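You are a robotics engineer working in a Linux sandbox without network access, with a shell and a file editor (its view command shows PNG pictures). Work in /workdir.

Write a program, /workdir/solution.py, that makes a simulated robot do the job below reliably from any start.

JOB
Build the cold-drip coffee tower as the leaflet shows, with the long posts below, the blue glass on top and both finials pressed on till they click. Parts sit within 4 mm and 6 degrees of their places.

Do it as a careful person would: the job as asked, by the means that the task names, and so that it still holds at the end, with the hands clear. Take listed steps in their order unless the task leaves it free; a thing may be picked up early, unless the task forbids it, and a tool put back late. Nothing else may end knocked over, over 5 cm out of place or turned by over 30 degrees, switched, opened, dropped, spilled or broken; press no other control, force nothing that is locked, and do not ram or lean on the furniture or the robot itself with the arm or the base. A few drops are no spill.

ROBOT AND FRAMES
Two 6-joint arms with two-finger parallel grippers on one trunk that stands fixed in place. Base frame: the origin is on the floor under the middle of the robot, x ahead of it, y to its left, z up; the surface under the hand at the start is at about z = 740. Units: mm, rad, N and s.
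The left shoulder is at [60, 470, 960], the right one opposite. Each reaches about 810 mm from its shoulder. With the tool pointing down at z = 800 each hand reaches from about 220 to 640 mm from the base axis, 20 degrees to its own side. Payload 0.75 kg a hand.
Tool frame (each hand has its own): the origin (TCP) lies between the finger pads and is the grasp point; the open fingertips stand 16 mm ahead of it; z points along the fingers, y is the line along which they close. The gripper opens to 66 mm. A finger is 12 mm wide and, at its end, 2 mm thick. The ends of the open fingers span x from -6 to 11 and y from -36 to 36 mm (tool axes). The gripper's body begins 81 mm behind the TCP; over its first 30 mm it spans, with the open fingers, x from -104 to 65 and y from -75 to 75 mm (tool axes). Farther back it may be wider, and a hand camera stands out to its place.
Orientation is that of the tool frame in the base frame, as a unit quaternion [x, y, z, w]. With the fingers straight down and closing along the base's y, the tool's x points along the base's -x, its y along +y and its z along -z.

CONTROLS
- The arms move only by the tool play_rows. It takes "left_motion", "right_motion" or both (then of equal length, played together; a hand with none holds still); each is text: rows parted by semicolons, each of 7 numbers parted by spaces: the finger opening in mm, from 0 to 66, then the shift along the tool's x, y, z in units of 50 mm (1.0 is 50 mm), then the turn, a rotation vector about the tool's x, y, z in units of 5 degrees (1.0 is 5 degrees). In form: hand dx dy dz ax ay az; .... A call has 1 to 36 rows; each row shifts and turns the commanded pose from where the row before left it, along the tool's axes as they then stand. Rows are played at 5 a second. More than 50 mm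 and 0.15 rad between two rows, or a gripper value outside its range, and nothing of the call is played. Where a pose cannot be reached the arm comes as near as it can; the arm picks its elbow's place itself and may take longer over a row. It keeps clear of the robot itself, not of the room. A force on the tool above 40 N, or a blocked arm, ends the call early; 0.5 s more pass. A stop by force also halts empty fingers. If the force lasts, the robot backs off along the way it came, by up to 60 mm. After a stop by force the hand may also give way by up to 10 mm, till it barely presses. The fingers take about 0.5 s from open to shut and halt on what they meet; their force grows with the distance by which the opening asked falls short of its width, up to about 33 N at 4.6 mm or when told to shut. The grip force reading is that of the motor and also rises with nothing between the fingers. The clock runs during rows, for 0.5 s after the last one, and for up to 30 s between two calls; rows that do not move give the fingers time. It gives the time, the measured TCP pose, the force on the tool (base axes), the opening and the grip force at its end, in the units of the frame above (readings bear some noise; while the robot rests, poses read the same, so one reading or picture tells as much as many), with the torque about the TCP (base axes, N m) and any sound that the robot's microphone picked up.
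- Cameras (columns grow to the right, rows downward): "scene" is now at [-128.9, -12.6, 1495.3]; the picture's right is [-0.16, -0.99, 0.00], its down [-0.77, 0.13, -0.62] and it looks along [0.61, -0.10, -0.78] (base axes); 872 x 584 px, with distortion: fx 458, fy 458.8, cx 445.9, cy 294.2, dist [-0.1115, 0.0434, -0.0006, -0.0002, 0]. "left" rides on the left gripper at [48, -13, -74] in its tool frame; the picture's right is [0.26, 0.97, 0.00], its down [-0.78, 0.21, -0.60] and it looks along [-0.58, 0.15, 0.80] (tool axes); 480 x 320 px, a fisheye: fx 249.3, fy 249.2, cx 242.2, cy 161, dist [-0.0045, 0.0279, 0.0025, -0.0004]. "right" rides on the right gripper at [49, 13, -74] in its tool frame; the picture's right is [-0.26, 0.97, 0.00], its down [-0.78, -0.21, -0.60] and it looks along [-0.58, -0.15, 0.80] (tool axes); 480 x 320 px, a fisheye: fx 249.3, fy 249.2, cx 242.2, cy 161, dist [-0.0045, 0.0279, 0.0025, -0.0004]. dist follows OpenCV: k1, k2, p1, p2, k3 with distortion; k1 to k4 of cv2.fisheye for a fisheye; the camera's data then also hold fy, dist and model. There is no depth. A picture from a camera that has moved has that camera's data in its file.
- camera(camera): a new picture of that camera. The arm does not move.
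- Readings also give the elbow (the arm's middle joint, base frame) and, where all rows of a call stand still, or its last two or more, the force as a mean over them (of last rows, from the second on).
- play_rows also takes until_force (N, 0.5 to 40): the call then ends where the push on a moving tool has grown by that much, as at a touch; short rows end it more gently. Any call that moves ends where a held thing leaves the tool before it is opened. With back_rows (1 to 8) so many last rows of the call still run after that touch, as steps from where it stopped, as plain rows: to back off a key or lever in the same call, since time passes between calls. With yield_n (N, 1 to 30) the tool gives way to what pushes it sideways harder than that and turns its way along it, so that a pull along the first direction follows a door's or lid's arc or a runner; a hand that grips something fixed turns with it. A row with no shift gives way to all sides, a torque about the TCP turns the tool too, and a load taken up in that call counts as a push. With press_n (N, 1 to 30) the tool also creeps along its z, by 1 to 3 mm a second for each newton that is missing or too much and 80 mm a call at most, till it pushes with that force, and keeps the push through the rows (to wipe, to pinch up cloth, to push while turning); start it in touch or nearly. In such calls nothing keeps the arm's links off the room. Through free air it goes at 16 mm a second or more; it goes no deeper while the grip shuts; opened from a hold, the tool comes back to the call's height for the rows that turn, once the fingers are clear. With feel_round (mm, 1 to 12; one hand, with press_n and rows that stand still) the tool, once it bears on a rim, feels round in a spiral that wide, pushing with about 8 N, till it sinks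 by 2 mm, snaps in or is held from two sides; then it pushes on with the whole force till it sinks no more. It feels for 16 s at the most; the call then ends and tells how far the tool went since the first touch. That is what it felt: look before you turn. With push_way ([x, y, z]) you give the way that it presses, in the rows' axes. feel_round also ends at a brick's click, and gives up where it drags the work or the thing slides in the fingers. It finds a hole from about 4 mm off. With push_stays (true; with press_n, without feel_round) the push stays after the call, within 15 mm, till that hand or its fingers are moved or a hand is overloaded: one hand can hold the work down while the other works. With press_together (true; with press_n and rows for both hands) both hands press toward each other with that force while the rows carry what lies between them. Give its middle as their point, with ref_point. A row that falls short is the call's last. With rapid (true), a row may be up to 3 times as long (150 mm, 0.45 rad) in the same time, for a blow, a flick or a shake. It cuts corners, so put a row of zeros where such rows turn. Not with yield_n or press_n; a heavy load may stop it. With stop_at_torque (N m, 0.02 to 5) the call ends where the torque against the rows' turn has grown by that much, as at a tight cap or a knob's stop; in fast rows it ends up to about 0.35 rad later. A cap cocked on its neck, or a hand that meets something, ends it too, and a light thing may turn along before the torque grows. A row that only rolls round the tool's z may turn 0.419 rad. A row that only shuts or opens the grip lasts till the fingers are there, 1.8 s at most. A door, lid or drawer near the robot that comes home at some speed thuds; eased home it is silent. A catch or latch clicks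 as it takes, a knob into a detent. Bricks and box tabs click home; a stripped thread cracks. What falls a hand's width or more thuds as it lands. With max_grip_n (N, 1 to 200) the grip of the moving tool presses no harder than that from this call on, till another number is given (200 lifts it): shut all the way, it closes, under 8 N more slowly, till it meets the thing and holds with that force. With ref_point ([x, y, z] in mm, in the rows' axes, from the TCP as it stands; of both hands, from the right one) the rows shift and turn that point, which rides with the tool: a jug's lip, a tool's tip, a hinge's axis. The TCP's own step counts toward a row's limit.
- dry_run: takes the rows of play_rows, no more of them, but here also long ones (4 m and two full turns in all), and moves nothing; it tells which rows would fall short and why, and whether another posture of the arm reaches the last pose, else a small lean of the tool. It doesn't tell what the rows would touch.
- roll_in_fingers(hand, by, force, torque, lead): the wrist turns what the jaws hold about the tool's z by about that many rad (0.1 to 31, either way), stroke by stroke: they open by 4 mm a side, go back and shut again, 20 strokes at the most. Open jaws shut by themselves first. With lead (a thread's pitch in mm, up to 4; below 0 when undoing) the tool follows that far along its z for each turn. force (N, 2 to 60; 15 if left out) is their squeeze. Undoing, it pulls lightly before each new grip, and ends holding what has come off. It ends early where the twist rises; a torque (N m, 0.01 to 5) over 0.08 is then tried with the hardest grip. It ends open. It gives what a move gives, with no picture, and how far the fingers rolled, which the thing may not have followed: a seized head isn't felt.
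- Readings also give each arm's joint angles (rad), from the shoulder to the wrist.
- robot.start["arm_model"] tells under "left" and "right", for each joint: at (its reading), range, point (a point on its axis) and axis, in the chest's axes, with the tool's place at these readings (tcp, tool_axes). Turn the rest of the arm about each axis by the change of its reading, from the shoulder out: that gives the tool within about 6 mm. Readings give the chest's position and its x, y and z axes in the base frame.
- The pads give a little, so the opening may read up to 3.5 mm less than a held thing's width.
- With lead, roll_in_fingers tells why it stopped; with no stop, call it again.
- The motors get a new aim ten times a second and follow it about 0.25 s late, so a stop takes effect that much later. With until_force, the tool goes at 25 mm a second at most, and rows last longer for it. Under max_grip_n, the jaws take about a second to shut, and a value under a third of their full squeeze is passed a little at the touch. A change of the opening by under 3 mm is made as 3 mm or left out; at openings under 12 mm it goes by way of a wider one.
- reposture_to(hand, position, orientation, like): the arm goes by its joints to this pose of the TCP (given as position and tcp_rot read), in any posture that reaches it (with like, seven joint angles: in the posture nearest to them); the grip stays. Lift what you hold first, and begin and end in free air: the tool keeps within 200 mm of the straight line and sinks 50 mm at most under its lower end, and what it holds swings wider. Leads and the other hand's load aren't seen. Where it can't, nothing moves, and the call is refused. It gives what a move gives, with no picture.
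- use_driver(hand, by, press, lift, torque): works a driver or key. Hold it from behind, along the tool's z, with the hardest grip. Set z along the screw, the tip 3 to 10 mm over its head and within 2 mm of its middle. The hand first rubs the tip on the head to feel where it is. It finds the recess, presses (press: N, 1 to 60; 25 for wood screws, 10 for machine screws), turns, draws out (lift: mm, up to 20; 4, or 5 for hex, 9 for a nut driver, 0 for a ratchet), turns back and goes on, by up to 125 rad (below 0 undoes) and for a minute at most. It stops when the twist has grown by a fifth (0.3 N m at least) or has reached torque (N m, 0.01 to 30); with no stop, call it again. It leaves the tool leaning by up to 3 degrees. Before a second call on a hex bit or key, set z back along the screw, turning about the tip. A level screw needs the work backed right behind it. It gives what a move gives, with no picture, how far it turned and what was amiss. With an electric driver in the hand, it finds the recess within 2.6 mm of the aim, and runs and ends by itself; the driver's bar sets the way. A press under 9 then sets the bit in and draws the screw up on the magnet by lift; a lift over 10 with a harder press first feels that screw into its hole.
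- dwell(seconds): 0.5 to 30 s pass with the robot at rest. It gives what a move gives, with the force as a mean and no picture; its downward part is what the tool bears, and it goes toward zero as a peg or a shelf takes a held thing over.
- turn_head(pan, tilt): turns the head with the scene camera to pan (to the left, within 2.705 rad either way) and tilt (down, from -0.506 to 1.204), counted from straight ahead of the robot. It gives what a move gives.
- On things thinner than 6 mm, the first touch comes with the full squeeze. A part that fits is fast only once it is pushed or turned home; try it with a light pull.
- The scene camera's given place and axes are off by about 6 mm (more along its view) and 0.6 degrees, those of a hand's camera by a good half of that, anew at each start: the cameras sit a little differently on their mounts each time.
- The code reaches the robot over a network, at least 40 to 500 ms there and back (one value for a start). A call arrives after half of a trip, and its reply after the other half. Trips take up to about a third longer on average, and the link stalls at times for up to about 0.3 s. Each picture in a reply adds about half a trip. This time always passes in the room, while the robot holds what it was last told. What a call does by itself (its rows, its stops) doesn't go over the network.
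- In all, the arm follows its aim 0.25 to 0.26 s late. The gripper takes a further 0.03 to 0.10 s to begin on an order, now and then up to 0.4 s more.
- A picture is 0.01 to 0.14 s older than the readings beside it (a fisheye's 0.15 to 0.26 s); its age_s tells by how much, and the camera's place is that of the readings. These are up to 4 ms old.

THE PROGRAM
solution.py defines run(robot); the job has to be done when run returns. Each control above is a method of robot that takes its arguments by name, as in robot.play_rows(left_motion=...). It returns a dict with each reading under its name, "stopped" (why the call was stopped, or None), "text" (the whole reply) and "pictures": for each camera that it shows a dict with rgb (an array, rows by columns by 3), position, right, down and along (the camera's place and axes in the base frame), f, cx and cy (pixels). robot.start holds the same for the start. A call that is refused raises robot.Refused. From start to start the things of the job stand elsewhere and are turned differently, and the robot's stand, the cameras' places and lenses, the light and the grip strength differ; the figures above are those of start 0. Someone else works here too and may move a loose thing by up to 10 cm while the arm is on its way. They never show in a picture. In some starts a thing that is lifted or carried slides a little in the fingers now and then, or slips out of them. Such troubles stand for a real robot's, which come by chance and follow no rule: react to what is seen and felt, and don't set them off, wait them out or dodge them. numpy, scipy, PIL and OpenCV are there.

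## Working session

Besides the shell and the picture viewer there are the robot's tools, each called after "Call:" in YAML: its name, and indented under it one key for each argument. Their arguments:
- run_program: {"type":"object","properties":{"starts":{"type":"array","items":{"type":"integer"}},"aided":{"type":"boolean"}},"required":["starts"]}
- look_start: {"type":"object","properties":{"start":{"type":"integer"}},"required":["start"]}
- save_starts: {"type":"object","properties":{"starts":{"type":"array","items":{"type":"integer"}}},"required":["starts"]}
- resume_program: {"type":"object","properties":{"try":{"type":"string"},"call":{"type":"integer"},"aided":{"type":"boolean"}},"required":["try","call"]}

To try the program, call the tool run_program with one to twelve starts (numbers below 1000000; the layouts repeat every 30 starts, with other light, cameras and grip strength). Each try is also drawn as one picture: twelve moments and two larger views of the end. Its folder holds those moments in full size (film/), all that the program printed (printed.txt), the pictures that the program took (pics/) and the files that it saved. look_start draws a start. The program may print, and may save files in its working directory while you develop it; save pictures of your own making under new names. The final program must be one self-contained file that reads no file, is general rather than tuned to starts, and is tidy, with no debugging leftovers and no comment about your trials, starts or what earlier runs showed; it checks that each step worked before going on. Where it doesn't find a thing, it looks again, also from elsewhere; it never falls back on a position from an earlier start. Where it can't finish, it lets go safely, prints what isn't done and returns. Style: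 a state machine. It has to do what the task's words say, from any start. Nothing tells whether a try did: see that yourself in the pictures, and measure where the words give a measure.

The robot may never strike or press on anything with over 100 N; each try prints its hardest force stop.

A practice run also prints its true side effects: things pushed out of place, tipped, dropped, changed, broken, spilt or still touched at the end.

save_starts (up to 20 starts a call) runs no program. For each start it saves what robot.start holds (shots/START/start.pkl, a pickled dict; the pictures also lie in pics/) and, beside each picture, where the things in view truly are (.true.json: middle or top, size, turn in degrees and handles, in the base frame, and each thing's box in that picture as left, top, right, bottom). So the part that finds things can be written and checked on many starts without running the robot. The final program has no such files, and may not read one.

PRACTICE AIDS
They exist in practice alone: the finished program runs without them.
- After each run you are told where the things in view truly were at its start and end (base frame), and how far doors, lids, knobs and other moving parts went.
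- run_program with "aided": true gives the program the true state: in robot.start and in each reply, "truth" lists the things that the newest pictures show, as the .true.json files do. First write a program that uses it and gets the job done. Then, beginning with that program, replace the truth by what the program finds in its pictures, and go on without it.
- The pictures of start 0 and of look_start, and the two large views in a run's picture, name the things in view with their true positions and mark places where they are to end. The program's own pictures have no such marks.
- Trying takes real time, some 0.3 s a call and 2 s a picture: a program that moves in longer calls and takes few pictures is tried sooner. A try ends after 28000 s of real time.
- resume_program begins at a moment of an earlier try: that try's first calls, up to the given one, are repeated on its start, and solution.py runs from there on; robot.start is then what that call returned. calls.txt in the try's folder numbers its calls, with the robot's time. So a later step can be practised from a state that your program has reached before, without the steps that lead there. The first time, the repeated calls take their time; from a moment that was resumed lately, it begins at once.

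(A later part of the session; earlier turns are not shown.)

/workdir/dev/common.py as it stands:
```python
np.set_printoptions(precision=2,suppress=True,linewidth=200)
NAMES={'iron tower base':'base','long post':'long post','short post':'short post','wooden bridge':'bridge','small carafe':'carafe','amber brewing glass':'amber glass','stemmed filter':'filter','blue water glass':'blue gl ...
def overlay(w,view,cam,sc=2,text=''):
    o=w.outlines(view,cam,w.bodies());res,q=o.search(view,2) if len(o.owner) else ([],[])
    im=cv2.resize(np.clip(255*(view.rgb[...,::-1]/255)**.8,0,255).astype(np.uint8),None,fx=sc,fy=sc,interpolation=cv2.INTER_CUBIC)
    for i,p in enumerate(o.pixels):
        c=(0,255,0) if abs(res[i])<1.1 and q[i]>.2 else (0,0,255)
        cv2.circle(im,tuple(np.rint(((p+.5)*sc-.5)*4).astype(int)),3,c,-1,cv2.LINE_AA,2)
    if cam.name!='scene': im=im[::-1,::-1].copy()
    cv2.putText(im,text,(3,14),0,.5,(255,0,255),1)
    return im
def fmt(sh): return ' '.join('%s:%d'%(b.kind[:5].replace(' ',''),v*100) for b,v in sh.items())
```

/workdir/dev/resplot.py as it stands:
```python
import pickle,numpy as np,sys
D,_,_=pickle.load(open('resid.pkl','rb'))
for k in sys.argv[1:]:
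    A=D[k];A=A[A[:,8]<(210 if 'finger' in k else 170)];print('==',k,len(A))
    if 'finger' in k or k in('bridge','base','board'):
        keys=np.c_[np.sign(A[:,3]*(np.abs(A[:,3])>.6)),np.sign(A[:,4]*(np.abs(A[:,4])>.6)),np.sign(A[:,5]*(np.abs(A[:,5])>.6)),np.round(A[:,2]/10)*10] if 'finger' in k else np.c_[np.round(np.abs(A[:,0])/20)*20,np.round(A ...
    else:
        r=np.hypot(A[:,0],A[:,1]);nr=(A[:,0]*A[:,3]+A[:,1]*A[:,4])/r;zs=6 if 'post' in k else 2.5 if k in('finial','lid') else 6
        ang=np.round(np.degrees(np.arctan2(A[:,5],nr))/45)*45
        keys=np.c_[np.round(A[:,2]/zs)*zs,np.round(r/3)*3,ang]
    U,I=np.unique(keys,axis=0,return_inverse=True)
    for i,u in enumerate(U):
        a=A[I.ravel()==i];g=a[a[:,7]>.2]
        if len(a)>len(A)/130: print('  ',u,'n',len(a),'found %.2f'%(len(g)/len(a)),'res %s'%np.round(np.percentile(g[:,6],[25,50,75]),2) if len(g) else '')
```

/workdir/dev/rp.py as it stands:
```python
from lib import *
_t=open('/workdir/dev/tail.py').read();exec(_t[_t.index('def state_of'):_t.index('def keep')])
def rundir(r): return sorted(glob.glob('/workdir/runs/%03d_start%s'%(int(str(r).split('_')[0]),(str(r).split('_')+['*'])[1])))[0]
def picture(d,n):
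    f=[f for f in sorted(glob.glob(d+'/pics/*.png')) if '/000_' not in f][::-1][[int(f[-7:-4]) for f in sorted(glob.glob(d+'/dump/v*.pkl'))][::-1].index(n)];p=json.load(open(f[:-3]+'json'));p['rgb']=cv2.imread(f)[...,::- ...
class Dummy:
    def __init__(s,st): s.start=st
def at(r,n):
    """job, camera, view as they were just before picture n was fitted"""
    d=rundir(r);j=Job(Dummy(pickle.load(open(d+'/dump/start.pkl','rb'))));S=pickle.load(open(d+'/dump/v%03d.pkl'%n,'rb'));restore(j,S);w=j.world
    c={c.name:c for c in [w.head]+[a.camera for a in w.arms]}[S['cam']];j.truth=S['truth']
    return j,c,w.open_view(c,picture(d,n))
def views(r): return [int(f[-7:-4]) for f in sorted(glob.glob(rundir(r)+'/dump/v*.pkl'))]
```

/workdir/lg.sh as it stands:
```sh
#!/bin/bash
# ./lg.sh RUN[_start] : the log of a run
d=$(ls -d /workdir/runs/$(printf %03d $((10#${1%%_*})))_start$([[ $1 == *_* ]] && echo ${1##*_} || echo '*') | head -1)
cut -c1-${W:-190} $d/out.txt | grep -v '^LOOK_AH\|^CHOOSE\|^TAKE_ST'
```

```bash
cd /workdir/dev; python3 resplot.py 'finger own' 'finger other' bridge filter 'blue glass' 'amber glass' carafe | cut -c1-90; cd ..; ./lg.sh 21_0 | grep -n 'look . lid' | cut -c1-60
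```

```text
== finger own 73312
   [  0.  -1.   0. -20.] n 7867 found 0.96 res [0.01 0.06 0.13]
   [  0.  -1.   0. -10.] n 8568 found 0.97 res [0.01 0.06 0.13]
   [ 0. -1.  0.  0.] n 7649 found 0.99 res [0.01 0.06 0.12]
   [ 0. -1.  0. 10.] n 6253 found 0.97 res [0.   0.06 0.14]
   [ 0. -1.  0. 20.] n 5015 found 0.98 res [-0.01  0.04  0.1 ]
   [  1.   0.   0. -20.] n 8081 found 0.98 res [-0.    0.02  0.06]
   [  1.   0.   0. -10.] n 9353 found 0.98 res [-0.01  0.02  0.06]
   [1. 0. 0. 0.] n 10654 found 0.98 res [-0.01  0.03  0.07]
   [ 1.  0.  0. 10.] n 8700 found 0.98 res [-0.03  0.02  0.09]
   [ 1.  0.  0. 20.] n 1172 found 0.97 res [-0.    0.12  0.18]
== finger other 12388
   [-1. -1.  0. -0.] n 96 found 0.91 res [-0.04  0.08  0.25]
   [-1. -1.  0. 10.] n 103 found 1.00 res [-0.08  0.04  0.18]
   [ -1.   0.   0. -20.] n 393 found 0.98 res [-0.19  0.02  0.3 ]
   [ -1.   0.   0. -10.] n 546 found 1.00 res [-0.28 -0.06  0.16]
   [-1.  0.  0.  0.] n 723 found 0.98 res [-0.64 -0.16  0.11]
   [-1.  0.  0. 10.] n 765 found 0.99 res [-0.68 -0.36 -0.11]
   [-1.  1.  0. 10.] n 101 found 1.00 res [-0.19  0.1   0.48]
   [  0.  -1.   0. -20.] n 141 found 0.98 res [-0.28 -0.08 -0.  ]
   [  0.  -1.   0. -10.] n 283 found 1.00 res [-0.14 -0.05 -0.  ]
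   [ 0. -1.  0.  0.] n 446 found 1.00 res [-0.11 -0.04  0.02]
   [ 0. -1.  0. 10.] n 507 found 1.00 res [-0.12 -0.04  0.02]
   [ 0. -1.  0. 20.] n 102 found 1.00 res [-0.2  -0.06  0.05]
   [ 0. -1.  1. 20.] n 158 found 0.99 res [-0.16 -0.07  0.01]
   [ 0.  0.  1. 20.] n 1285 found 0.97 res [-0.25 -0.06  0.09]
   [  0.   1.   0. -20.] n 207 found 0.61 res [-0.1  -0.01  0.07]
   [  0.   1.   0. -10.] n 270 found 0.69 res [-0.19 -0.05  0.02]
   [0. 1. 0. 0.] n 460 found 0.89 res [-0.15 -0.05  0.15]
   [ 0.  1.  0. 10.] n 506 found 1.00 res [-0.19 -0.08  0.05]
   [  1.  -1.   0. -20.] n 119 found 1.00 res [-0.42 -0.34 -0.26]
   [  1.  -1.   0. -10.] n 137 found 0.99 res [-0.27 -0.14 -0.05]
   [ 1. -1.  0.  0.] n 182 found 1.00 res [-0.12 -0.03  0.05]
   [ 1. -1.  0. 10.] n 208 found 1.00 res [0.01 0.07 0.22]
   [  1.   0.   0. -20.] n 1005 found 1.00 res [-0.19 -0.03  0.09]
   [  1.   0.   0. -10.] n 976 found 0.99 res [-0.2  -0.02  0.08]
   [ 1.  0.  0. -0.] n 990 found 0.99 res [-0.15 -0.01  0.12]
   [ 1.  0.  0. 10.] n 867 found 0.96 res [-0.09  0.05  0.27]
   [  1.   1.   0. -20.] n 122 found 0.99 res [-0.21 -0.08  0.01]
   [  1.   1.   0. -10.] n 110 found 1.00 res [-0.23 -0.11  0.01]
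   [1. 1. 0. 0.] n 127 found 0.99 res [-0.23 -0.09 -0.01]
   [ 1.  1.  0. 10.] n 147 found 0.98 res [-0.17 -0.06  0.05]
== bridge 14841
   [ 0. -0. -1.] n 536 found 0.87 res [-0.84 -0.66 -0.53]
   [0. 0. 0.] n 470 found 0.94 res [-0.54 -0.35 -0.13]
   [ 0. 12.  0.] n 377 found 0.96 res [-0.27 -0.08  0.03]
   [ 0. 12.  1.] n 387 found 0.92 res [-0.67 -0.56 -0.39]
   [20. -0. -1.] n 1699 found 0.90 res [-0.72 -0.58 -0.44]
   [20.  0.  0.] n 1187 found 0.95 res [-0.48 -0.29 -0.09]
   [20. 12.  0.] n 1182 found 0.97 res [-0.33 -0.11  0.05]
   [20. 12.  1.] n 1578 found 0.96 res [-0.69 -0.56 -0.41]
   [40.  0. -1.] n 265 found 0.97 res [-0.62 -0.4  -0.31]
   [40.  0.  0.] n 457 found 0.93 res [-0.35 -0.26 -0.1 ]
   [40. 12.  0.] n 637 found 0.98 res [-0.26 -0.12  0.01]
   [40. 12.  1.] n 720 found 0.99 res [-0.46 -0.31 -0.17]
   [60.  0. -1.] n 155 found 0.99 res [-0.44 -0.33 -0.24]
   [60. -0.  0.] n 431 found 0.97 res [-0.37 -0.26 -0.14]
   [60. 12.  0.] n 816 found 0.93 res [-0.22 -0.11 -0.03]
   [60. 12.  1.] n 560 found 0.99 res [-0.37 -0.27 -0.15]
   [80. -0. -1.] n 324 found 0.98 res [-0.52 -0.28 -0.17]
   [80. -0.  0.] n 856 found 0.98 res [-0.37 -0.25 -0.16]
   [80. 12.  0.] n 907 found 0.98 res [-0.25 -0.16 -0.04]
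   [80. 12.  1.] n 422 found 0.95 res [-0.4  -0.26 -0.16]
== filter 5448
   [  0.  18. -45.] n 87 found 0.90 res [-0.8  -0.54 -0.23]
   [-0. 18. -0.] n 548 found 0.91 res [-0.65 -0.32 -0.04]
   [ 6. 18.  0.] n 387 found 0.96 res [-0.42 -0.18 -0.01]
   [ 6. 18. 45.] n 369 found 0.96 res [-0.58 -0.36 -0.15]
   [30.  3.  0.] n 185 found 0.83 res [-0.13  0.07  0.21]
   [36.  3.  0.] n 298 found 0.68 res [-0.    0.1   0.21]
   [42.  3. -0.] n 448 found 0.67 res [-0.12  0.07  0.22]
   [48.  3. -0.] n 279 found 0.77 res [-0.31  0.05  0.23]
   [ 54.   6. -45.] n 700 found 0.99 res [-0.11  0.02  0.14]
   [54.  6.  0.] n 442 found 1.00 res [-0.37 -0.2  -0.04]
   [60.  6.  0.] n 432 found 1.00 res [-0.4  -0.24 -0.07]
   [66.  6.  0.] n 403 found 1.00 res [-0.08  0.02  0.1 ]
   [66.  6. 45.] n 718 found 0.96 res [-0.05  0.05  0.16]
   [66.  6. 90.] n 82 found 0.33 res [-0.6   0.13  0.23]
== blue glass 5456
   [  0.  21. -45.] n 76 found 0.96 res [-0.48  0.01  0.53]
   [ 18.  30. -45.] n 207 found 1.00 res [-0.08  0.22  0.63]
   [18. 30. -0.] n 720 found 1.00 res [-0.16  0.14  0.54]
   [24. 30.  0.] n 126 found 1.00 res [-0.61 -0.15  0.48]
   [30. 30.  0.] n 165 found 1.00 res [-0.75 -0.42  0.27]
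   [36. 30. -0.] n 199 found 1.00 res [-0.91 -0.48 -0.06]
   [42. 30.  0.] n 247 found 0.97 res [-0.97 -0.58 -0.25]
   [48. 30.  0.] n 260 found 0.95 res [-0.92 -0.45 -0.07]
   [54. 30.  0.] n 253 found 0.96 res [-0.75 -0.36  0.06]
   [60. 30. -0.] n 278 found 0.97 res [-0.95 -0.4   0.  ]
   [66. 30.  0.] n 274 found 0.92 res [-0.99 -0.41  0.19]
   [72. 30.  0.] n 273 found 0.95 res [-0.31  0.23  0.65]
   [78. 30.  0.] n 509 found 0.99 res [0.23 0.54 0.88]
   [78. 30. 45.] n 1220 found 1.00 res [-0.09  0.1   0.31]
   [78. 30. 90.] n 554 found 0.99 res [-0.24 -0.03  0.12]
== amber glass 7301
   [  0.  21. -45.] n 181 found 1.00 res [0.03 0.2  0.52]
   [ 18.  27. -45.] n 236 found 1.00 res [-0.61 -0.24  0.1 ]
   [18. 27. -0.] n 913 found 0.98 res [-0.23  0.    0.22]
   [24. 27.  0.] n 227 found 1.00 res [-1.13 -0.43  0.22]
   [30. 27.  0.] n 264 found 0.99 res [-0.68  0.05  0.34]
   [36. 27.  0.] n 284 found 0.99 res [-0.54  0.17  0.36]
   [42. 27.  0.] n 358 found 0.98 res [-0.53  0.17  0.38]
   [48. 27.  0.] n 400 found 0.98 res [-0.57  0.04  0.36]
   [54. 27.  0.] n 453 found 1.00 res [-0.01  0.24  0.45]
   [60. 27.  0.] n 1074 found 1.00 res [0.15 0.29 0.42]
   [60. 27. 45.] n 2555 found 1.00 res [-0.01  0.12  0.24]
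   [60. 27. 90.] n 231 found 0.98 res [-0.22 -0.01  0.23]
== carafe 5010
   [ -0.  27. -90.] n 71 found 1.00 res [-0.09 -0.01  0.07]
   [  0.  30. -45.] n 59 found 1.00 res [0.41 0.62 0.73]
   [ 0. 30. -0.] n 616 found 0.95 res [0.15 0.32 0.52]
   [24. 30.  0.] n 111 found 0.64 res [-1.27  0.01  0.52]
   [30. 30.  0.] n 104 found 0.83 res [-1.6  -0.6   0.51]
   [36. 30.  0.] n 140 found 0.95 res [-0.99 -0.45  0.45]
   [42. 30.  0.] n 145 found 1.00 res [-0.64 -0.11  0.31]
   [48. 30. -0.] n 721 found 0.99 res [-0.2   0.13  0.33]
   [48. 30. 45.] n 167 found 0.98 res [-1.14 -0.06  0.25]
   [54. 27. 45.] n 315 found 1.00 res [-0.76 -0.27  0.39]
   [60. 24. 45.] n 157 found 0.99 res [-0.16  0.37  0.66]
   [72. 21. -0.] n 213 found 1.00 res [-0.36  0.07  0.48]
   [72. 24. -0.] n 118 found 0.95 res [-0.    0.15  0.27]
   [78. 24.  0.] n 407 found 0.97 res [-0.11  0.09  0.28]
   [78. 24. 45.] n 1386 found 0.96 res [-0.09  0.13  0.3 ]
   [78. 24. 90.] n 159 found 0.94 res [-0.04  0.23  0.42]
469:   386 look R lid 88 | err [5.3 3.6 0. ] tilt 0 | mean 8
471:   388 look R lid 84 | err [5.3 3.5 0. ] tilt 0 | mean 7
475:   392 look R lid 60 | err [5.9 2.9 1. ] tilt 0 | mean 7
480:   395 look R lid 68 off [-0.3  1.5 30.2] (1.5) sig [0.6
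481:   396 look L lid 51 off [-0.2  1.5 30.6] (1.5) sig [0.4
484:   398 look R lid 62 off [-2.4  0.4 15.6] (2.4) sig [0.4
485:   399 look L lid 86 off [-2.3  0.5 15.3] (2.4) sig [0.3
487:   401 look R lid 62 off [ 0.1  0.2 14.4] (0.3) sig [0.3
488:   402 look L lid 71 off [ 0.1  0.2 14.6] (0.2) sig [0.3
491:   404 look R lid 76 off [-0.5 -0.   0.6] (0.5) sig [0.6
492:   405 look L lid 89 off [-0.4  0.   0.6] (0.4) sig [0.3
496:   408 look R lid 82 | err [ 5.5  3.8 -0.1] tilt 0 | mea
```

```bash
cd /workdir; export OMP_NUM_THREADS=1; python3 crop.py lid 21_0:388 21_0:396 21_0:398 21_0:402
```

```text
(no output)
```

View /workdir/pics/a.png

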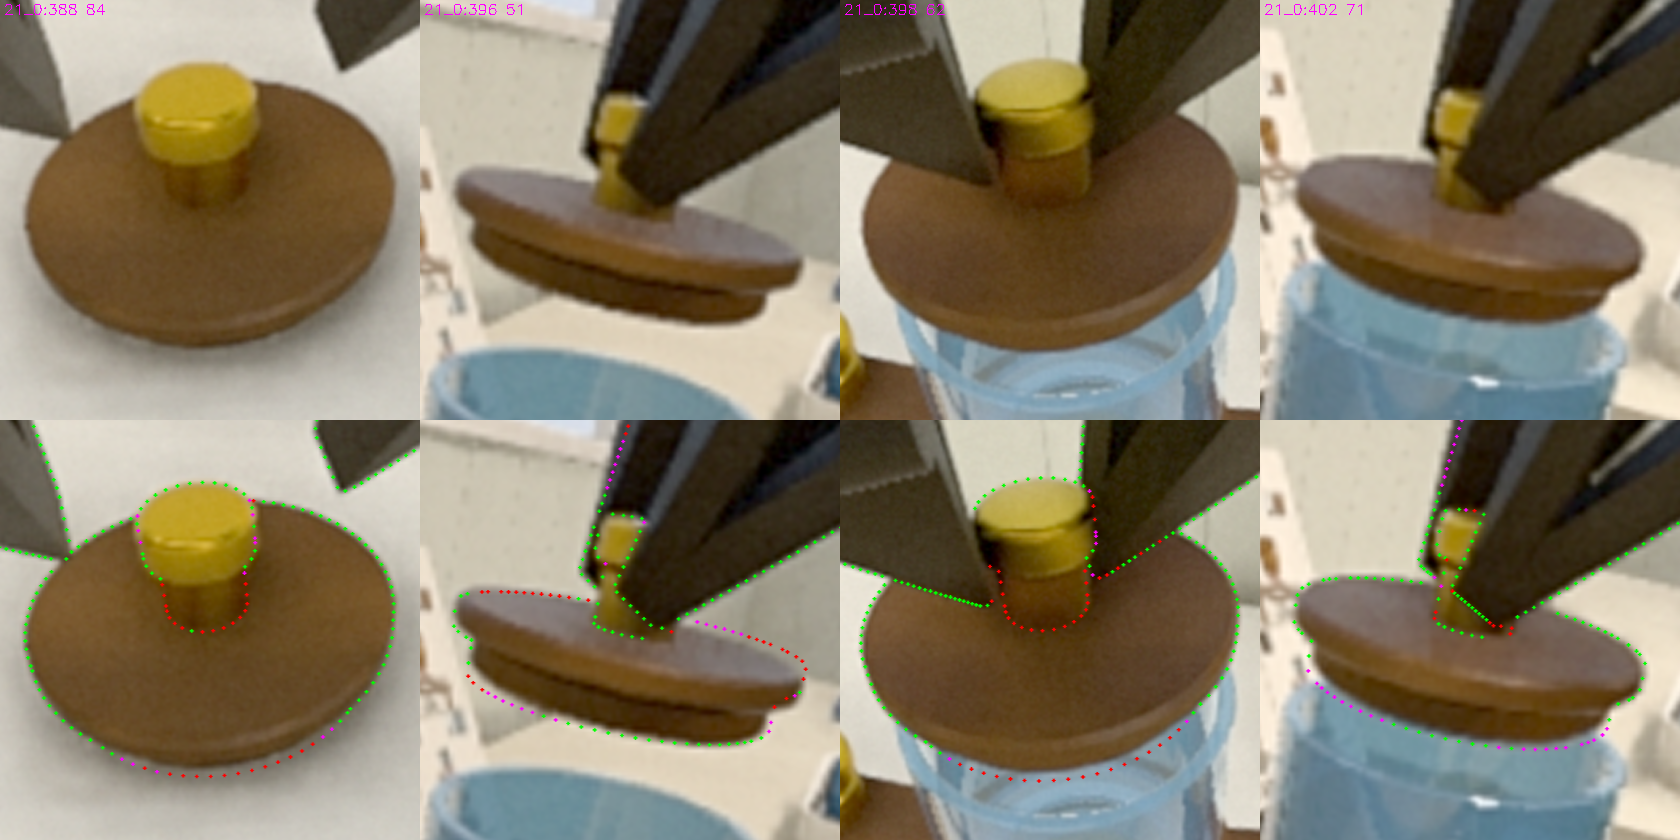

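```bash
cd /workdir; ls; ls src dev runs; wc -l src/*; cat build.sh
```

```text
build.sh
crop.py
dev
lg.sh
mk.sh
mont.py
ov.py
pics
runs
shots
solution.py
src
start0
tab.py
dev:
ba.pkl
ba.py
cal.pkl
cal.py
cal2.py
common.py
diag.py
e1.py
e2.py
e3.py
e4.py
e5.py
e6.py
ed.py
fake.py
fing.pkl
fing.py
fing2.py
head0.py
head1.py
kin.py
lib.py
mv.py
pal.py
pal0.npy
queue.json
rect.py
resid.pkl
resid.py
resplot.py
rp.py
sv.py
t1.py
t10.py
t11.py
t12.py
t13.py
t2.py
t3.py
t4.py
t5.py
t6.py
t7.py
t8.py
t9.py
tail.py
x_press.py

runs:
002_start1
004_start0
005_start0
006_start0
007_start0
008_start0
009_start0
010_start0
010_start21
010_start3
010_start8
011_start0
011_start5
012_start8
013_start19
014_start19
015_start19
016_start19
017_start19
018_start19
019_start19
020_start19
021_start0
021_start3
021_start5
021_start8
022_start5
023_start5
024_start5
025_start5
026_start5
027_start5
028_start5
029_start5
030_start5
031_start5
032_start5
033_start5
034_start5
035_start5

src:
10_math.py
20_shapes.py
25_parts.py
28_palette.py
30_view.py
40_bodies.py
45_world.py
50_plan.py
55_drive.py
60_job.py
   101 src/10_math.py
   123 src/20_shapes.py
    68 src/25_parts.py
    26 src/28_palette.py
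   173 src/30_view.py
   248 src/40_bodies.py
   277 src/45_world.py
   351 src/50_plan.py
   153 src/55_drive.py
   573 src/60_job.py
  2093 total
#!/bin/bash
# ./build.sh [extra python lines]  -> development build;  ./build.sh final -> final build
cd /workdir
if [ "$1" = final ]; then cat src/*.py > solution.py; else cat src/*.py dev/common.py dev/tail.py > solution.py; echo -e "$1" >> solution.py; fi
python3 -m py_compile solution.py && wc -l solution.py; rm -rf __pycache__
```

```bash
cd /workdir; cat src/10_math.py src/20_shapes.py src/25_parts.py; head -c 1500 src/28_palette.py
```

```text
from collections import namedtuple
from functools import partial
from itertools import islice, product

import cv2
import numpy as np
from scipy.linalg import block_diag
from scipy.spatial import ConvexHull, cKDTree
from scipy.spatial.transform import Rotation

# ---------------------------------------------------------------- frames

UP = np.array([0.0, 0.0, 1.0])
TABLE = 740.0
DEGREE = np.pi / 180


def unit(v):
    return v / np.maximum(np.linalg.norm(v, axis=-1, keepdims=True), 1e-12)


def length(v):
    return float(np.linalg.norm(v))


def wrap(angle):
    return (angle + np.pi) % (2 * np.pi) - np.pi


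def turn(vector):
    """Rotation matrix of a rotation vector."""
    return cv2.Rodrigues(np.asarray(vector, float))[0]


def turn_vector(matrix):
    return Rotation.from_matrix(matrix).as_rotvec()


def about_y(angle):
    c, s = np.cos(angle), np.sin(angle)
    return np.array([[c, 0, s], [0, 1, 0], [-s, 0, c]])


def about_z(angle):
    c, s = np.cos(angle), np.sin(angle)
    return np.array([[c, -s, 0], [s, c, 0], [0, 0, 1]])


def cross_matrix(v):
    return np.array([[0, -v[2], v[1]], [v[2], 0, -v[0]], [-v[1], v[0], 0]])


def lever(origin, axes=np.eye(3)):
    """Maps a small shift and turn, given along these axes about this origin, to one about the outer origin."""
    return np.block([[axes, cross_matrix(origin) @ axes], [np.zeros((3, 3)), axes]])


def heading(yaw, pitch):
    """Tool axes with the fingers raised by pitch from straight down, towards the bearing yaw."""
    return about_z(yaw) @ about_y(np.pi - pitch)


class Pose:
    """A rigid placement: position p and rotation matrix R."""

    def __init__(self, p=(0, 0, 0), R=None):
        self.p = np.array(p, float)
        self.R = np.eye(3) if R is None else np.array(R, float)

    def __mul__(self, other):
        return Pose(self.R @ other.p + self.p, self.R @ other.R)

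    def inverse(self):
        return Pose(-self.R.T @ self.p, self.R.T)

    def out(self, points):
        """Points given in this frame, in the outer frame."""
        return np.asarray(points, float) @ self.R.T + self.p

    def into(self, points):
        """Points given in the outer frame, in this frame."""
        return (np.asarray(points, float) - self.p) @ self.R

    def shifted(self, shift):
        return Pose(self.p + shift, self.R)

    def nudged(self, twist):
        """Shifted by twist[:3] and turned about its own origin by twist[3:], in the outer axes."""
        return Pose(self.p + twist[:3], turn(twist[3:]) @ self.R)

    def twist_to(self, other):
        return np.r_[other.p - self.p, turn_vector(other.R @ self.R.T)]

    @property
    def yaw(self):
        return float(np.arctan2(self.R[1, 0], self.R[0, 0]))

    @property
    def lean(self):
        return float(np.arccos(np.clip(self.R[2, 2], -1, 1)))


# ---------------------------------------------------------------- shapes

TOP, IRON, BRASS, WALNUT, BEECH, AMBER, BLUE, CLEAR, BLACK, STEEL, OTHER, UNSEEN = range(12)


class Shape:
    """A part as turned profiles and convex blocks, with the lines that can show as its outline.

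    A profile is (x, y, [(radius, height, stuff of the band up to the next point), ...]);
    a block is (corner points, stuff); vague is how many millimetres its edges may seem off in a picture.
    """

    def __init__(self, profiles=(), blocks=(), spacing=2.0, vague=0.15):
        self.bands = np.array([(x, y, a[0], a[1], b[0], b[1] + 0.01 * (a[1] == b[1]), a[2])
                               for x, y, points in profiles
                               for a, b in zip(points, points[1:])]).reshape(-1, 7)
        self.blocks = []
        points, tangents, skin = [], [], []
        for x, y, r0, z0, r1, z1, _ in self.bands:
            for t in np.linspace(0, 1, 2 + int(np.hypot(r1 - r0, z1 - z0) / 6)):
                r = r0 + t * (r1 - r0)
                a = np.linspace(0, 2 * np.pi, 1 + int(r), endpoint=False)
                skin.append(np.c_[x + r * np.cos(a), y + r * np.sin(a), z0 + t * (z1 - z0) + 0 * a])
        for x, y, profile in profiles:
            for r, z, _ in profile:
                if r > 0:
                    a = np.linspace(0, 2 * np.pi, max(24, int(2 * np.pi * r / spacing)), endpoint=False)
                    points.append(np.c_[x + r * np.cos(a), y + r * np.sin(a), z + 0 * a])
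                    tangents.append(np.c_[-np.sin(a), np.cos(a), 0 * a] * (a[1] * r))
        for corners, stuff in blocks:
            hull = ConvexHull(np.array(corners, float))
            self.blocks.append((np.unique(hull.equations.round(6), axis=0), stuff))
            for a, b, c in hull.points[hull.simplices]:
                count = 1 + int(max(length(b - a), length(c - a), length(c - b)) / 6)
                u, v = np.array(np.triu_indices(count + 1))[:, :, None] / count
                skin.append(a + u * (b - a) + (1 - v) * (c - a))
            for i, j in zip(*np.nonzero(hull.neighbors > np.arange(len(hull.simplices))[:, None])):
                if hull.equations[i, :3] @ hull.equations[hull.neighbors[i, j], :3] < 0.9995:
                    a, b = hull.points[np.delete(hull.simplices[i], j)]
                    count = max(1, int(length(b - a) / spacing))
                    points.append(a + (b - a) * (np.arange(count)[:, None] + 0.5) / count)
                    tangents.append(np.tile((b - a) / count, (count, 1)))
        self.points, self.tangents = np.vstack(points), np.vstack(tangents)
        skin = np.vstack(skin)
        self.skin = skin[np.unique(np.rint(skin / 5), axis=0, return_index=True)[1]]
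        self.stuffs = sorted({int(kind) for kind in self.bands[:, 6]} | {kind for _, kind in self.blocks})
        self.low, self.high = self.points.min(0), self.points.max(0)
        self.middle = (self.low + self.high) / 2
        self.reach = float(np.linalg.norm(self.points - self.middle, axis=1).max()) + 1
        self.spacing, self.vague = spacing, vague

    def cast(self, origin, rays):
        """Distance to the first hit of each unit ray, and the stuff there."""
        depth, stuff = np.full(len(rays), np.inf), np.full(len(rays), OTHER)
        to_middle = self.middle - origin
        near = np.flatnonzero(to_middle @ to_middle - np.maximum(rays @ to_middle, 0) ** 2 < self.reach ** 2)
        if not len(near):
            return depth, stuff
        d = rays[near]
        hits, stuffs = [], []
        with np.errstate(all="ignore"):
            if len(self.bands):
                x, y, r0, z0, r1, z1, kind = self.bands.T
                slope = (r1 - r0) / (z1 - z0)
                ox, oy, radius = origin[0] - x, origin[1] - y, r0 + slope * (origin[2] - z0)
                a = (d[:, :2] ** 2).sum(1)[:, None] - (d[:, 2:] * slope) ** 2
                b = d[:, :1] * ox + d[:, 1:2] * oy - d[:, 2:] * slope * radius
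                root = np.sqrt(b * b - a * (ox * ox + oy * oy - radius * radius))
                for t in ((-b - root) / a, (-b + root) / a):
                    z = origin[2] + t * d[:, 2:]
                    hits.append(np.where((t > 0) & ((z - z0) * (z - z1) <= 0), t, np.inf))
                    stuffs.append(kind)
            for planes, kind in self.blocks:
                rate = d @ planes[:, :3].T
                t = -(planes[:, :3] @ origin + planes[:, 3]) / rate
                enter = np.where(rate < 0, t, -np.inf).max(1)
                leave = np.where(rate >= 0, t, np.inf).min(1)
                hits.append(np.where((enter < leave) & (enter > 0), enter, np.inf)[:, None])
                stuffs.append([kind])
        hits = np.hstack(hits)
        depth[near] = hits.min(1)
        stuff[near] = np.where(np.isfinite(depth[near]), np.concatenate(stuffs)[hits.argmin(1)], OTHER)
        return depth, stuff

    def outline(self, eye):
        """Points where, seen from the eye, the part ends or one stuff meets another.

        Gives the points, their tangents (as long as the piece of line that each stands for),
        the outward directions across the line of sight, and the stuff inside.
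        """
        points, tangents = [self.points], [self.tangents]
        for x, y, r0, z0, r1, z1, _ in self.bands:
            slope, away = (r1 - r0) / (z1 - z0), np.hypot(eye[0] - x, eye[1] - y)
            cosine = (r0 + slope * (eye[2] - z0)) / max(away, 1e-6)
            if abs(cosine) < 1 and abs(z1 - z0) > 1:
                count = max(1, int(np.hypot(r1 - r0, z1 - z0) / self.spacing))
                for side in (-1, 1):
                    a = np.arctan2(eye[1] - y, eye[0] - x) + side * np.arccos(cosine)
                    line = np.array([(r1 - r0) * np.cos(a), (r1 - r0) * np.sin(a), z1 - z0]) / count
                    start = np.array([x + r0 * np.cos(a), y + r0 * np.sin(a), z0])
                    points.append(start + line * (np.arange(count)[:, None] + 0.5))
                    tangents.append(np.tile(line, (count, 1)))
        points, tangents = np.vstack(points), np.vstack(tangents)
        sight = points - eye
        far = np.linalg.norm(sight, axis=1)
        across = unit(np.cross(tangents, sight))
        depth, stuff = self.cast(eye, unit(np.vstack([sight - 0.04 * across, sight + 0.04 * across])))
        depth, stuff = depth.reshape(2, -1), stuff.reshape(2, -1)
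        flip = depth[1] < depth[0]
        inside = np.where(flip, stuff[1], stuff[0])
        keep = ((stuff[0] != stuff[1]) & (stuff != UNSEEN).all(0)
                & (np.abs(depth.min(0) - far) < 2.5) & (depth.max(0) > far - 0.5))
        across[flip] *= -1
        return points[keep], tangents[keep], across[keep], inside[keep]


def slab(half_x, half_y, z0, z1, corner=0.0, x=0.0):
    """Corner points of a plate with rounded corners."""
    arc = np.linspace(0, np.pi / 2, 6 if corner else 1)
    return [(x + sx * (half_x - corner + corner * np.cos(a)), sy * (half_y - corner + corner * np.sin(a)), z)
            for sx in (-1, 1) for sy in (-1, 1) for a in arc for z in (z0, z1)]


SPAN = 68.0          # from the tower's axis to a post's
PLATE = 20.5         # top of the base plate
PIN = 17.2           # length of a pin of the base
BRIDGE = 12.0        # thickness of a bridge
LONG, LONG_TENON = 105.5, 29.5       # a long post up to its shoulder, and its tenon
SHORT, SHORT_TENON = 71.8, 23.2
FOOT = 20.6          # length of a glass's foot, which hangs through the bridge
RACK = 9.7           # top of the peg board
PEGS = (-75.0, -25.0, 25.0, 75.0)


def post(shoulder, tenon):
    height = shoulder + tenon
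    return 0, 0, [(0, 0, BRASS), (9.6, 0, BRASS), (9.6, 21.8, BRASS), (9.55, 21.8, WALNUT), (9.55, shoulder, WALNUT),
                  (4.9, shoulder, BEECH), (4.9, height - 1.4, BEECH), (3.5, height, BEECH), (0, height, BEECH)]


def glass(radius, height, stuff):
    return 0, 0, [(0, 0, BRASS), (19.3, 0, BRASS), (20.8, 1.5, BRASS), (20.8, 3, stuff), (20.8, FOOT, stuff),
                  (radius, FOOT, stuff), (radius, height, stuff), (radius - 3, height, stuff),
                  (radius - 3, FOOT + 3, stuff), (0, FOOT + 3, stuff)]


def pin(x, z, height, stuff):
    return x, 0, [(4.75, z, stuff), (4.75, z + height - 1, stuff), (3.75, z + height, stuff), (0, z + height, stuff)]


def finger(side):
    tip = [(x, y, 15.2) for x in (-1.45, 8.3) for y in (0.1, 1.8)]
    waist = [(-16.2, 4.25, -25), (16.4, 3.8, -25), (-16.2, 10.95, -25), (16.4, 19.5, -25)]
    root = [(-26, y, -39) for y in (7, 18)] + [(x, y, -80) for x in (-30, 22) for y in (8.5, 29)]
    knuckle = [(17.6 + 10.8 * np.cos(a), y, -50.3 + 10.8 * np.sin(a)) for a in np.arange(8) * np.pi / 4
               for y in (6.5, 27)]
    blocks = [(tip + waist, BLACK), (waist + root, UNSEEN), (knuckle, UNSEEN)]
    return Shape(blocks=[(np.array(corners) * (1, side, 1), stuff) for corners, stuff in blocks], spacing=1.5)


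SHAPES = {
    "base": Shape([pin(-SPAN, PLATE, PIN, BRASS), pin(SPAN, PLATE, PIN, BRASS),
                   (0, 0, [(r, PLATE + z, BRASS) for r, z in (
                       (34.55, 0), (34.55, 5.7), (33.55, 6.7), (32.85, 6.7), (31.85, 5.7), (31.85, 0))])],
                  [(slab(94.9, 54.95, 3.2, PLATE - 1.6, 15.3) + slab(93.3, 53.35, 3.2, PLATE, 13.7)[1::2], IRON)],
                  spacing=2.5),
    "board": Shape([pin(x, RACK, 14, BEECH) for x in PEGS], [(slab(99.8, 29.7, 0, RACK), BEECH)], spacing=4),
    "long post": Shape([post(LONG, LONG_TENON)]),
    "short post": Shape([post(SHORT, SHORT_TENON)]),
    "bridge": Shape([(0, 0, [(r, z, WALNUT) for r, z in (
                        (23.8, 0), (35.55, 0), (35.55, BRIDGE), (23.8, BRIDGE), (23.8, 0))])],
                    [(slab(25.9, 13.9, 0, BRIDGE, x=x), WALNUT) for x in (-56.9, 56.9)], spacing=2.5),
    "carafe": Shape([(0, 0, [(r, z, CLEAR) for r, z in (
                        (0, 0), (27.5, 0), (29.2, 1.7), (29.2, 46), (29.8, 48.3), (21.9, 65.1), (22.85, 76), (0, 76))])],
                    spacing=2.5, vague=1.0),
    "amber glass": Shape([glass(27.5, 58, AMBER)], vague=0.5),
    "blue glass": Shape([glass(28.95, 80, BLUE)], vague=0.5),
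    "filter": Shape([(0, 0, [(0, 0, STEEL), (17.6, 0, STEEL), (17.6, 3.2, STEEL), (2.9, 3.2, STEEL), (2.9, 53.9, BLACK),
                             (6.7, 53.9, BLACK), (6.7, 67, BLACK), (5.7, 68, BLACK), (0, 68, BLACK)])], spacing=1.5),
    "finial": Shape([(0, 0, [(r, z, BRASS) for r, z in (
                        (0, 0), (9.65, 0), (9.65, 12), (10.55, 17.9), (10.55, 21.7), (8.65, 24), (0, 24))])],
                    spacing=1.5),
    "lid": Shape([(0, 0, [(0, 0, WALNUT), (26, 0, WALNUT), (26, 7.9, WALNUT), (29.7, 7.9, WALNUT), (29.7, 11.5, WALNUT),
                          (6.5, 11.5, BRASS), (6.5, 22.9, BRASS), (8.6, 22.9, BRASS), (8.6, 29.5, BRASS),
                          (7.1, 30, BRASS), (0, 30, BRASS)])]),
}
# Height of the centre of gravity of the parts that can topple.
BALANCE = {"long post": 55, "short post": 40, "carafe": 32, "amber glass": 30, "blue glass": 40, "filter": 20,
           "finial": 14, "lid": 10}
FINGERS = {side: finger(side) for side in (-1, 1)}

# Colour clusters of each stuff: share, mean and the lower triangle of the covariance's root.
PALETTE = (
    (TOP, 0.89, (0.019, -0.001, -0.003), (0.071, -0.001, 0.012, -0.003, 0.002, 0.014)),
    (TOP, 0.11, (-0.206, 0.004, 0.006), (0.133, -0.003, 0.016, -0.006, 0.010, 0.019)),
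    (IRON, 0.10, (-1.410, -0.058, -0.037), (0.313, 0.023, 0.067, 0.012, 0.053, 0.049)),
    (IRON, 0.90, (-0.830, -0.047, -0.073), (0.109, 0.002, 0.021, 0.002, 0.005, 0.020)),
    (BRASS, 0.29, (-1.435, 0.397, 1.846), (0.133, -0.021, 0.025, -0.233, -0.038, 0.193)),
    (BRASS, 0.39, (-0.931, 0.218, 1.142), (0.210, -0.025, 0.023, -0.252, 0.142, 0.218)),
    (BRASS, 0.32, (-0.793, 0.210, 1.347), (0.328, -0.027, 0.024, -0.447, 0.059, 0.127)),
    (WALNUT, 0.45, (-1.589, 0.428, 0.789), (0.233, -0.031, 0.032, -0.151, 0.067, 0.168)),
    (WALNUT, 0.55, (-1.135, 0.324, 0.330), (0.207, -0.030, 0.048, -0.055, 0.071, 0.065)),
    (BEECH, 0.83, (-0.652, 0.231, 0.458), (0.143, -0.014, 0.022, -0.056, 0.037, 0.044)),
    (BEECH, 0.17, (-1.018, 0.279, 0.657), (0.196, -0.022, 0.028, -0.095, 0.083, 0.083)),
    (AMBER, 0.28, (-0.681, 0.233, 0.192), (0.195, -0.066, 0.037, -0.071, 0.041, 0.036)),
    (AMBER, 0.51, (-1.013, 0.388, 0.506), (0.115, -0.029, 0.035, -0.081, 0.055, 0.092)),
    (AMBER, 0.20, (-1.262, 0.447, 1.369), (0.234, -0.036, 0.046, -0.444, -0.098, 0.206)),
    (BLUE, 0.20, (-0.659, -0.246, -0.121), (0.073, 0.017, 0.062, 0.003, 0.048, 0.038)),
    (BLUE, 0.80, (-0.563, -0.267, -0.192), (0.126, 0.050, 0.
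```

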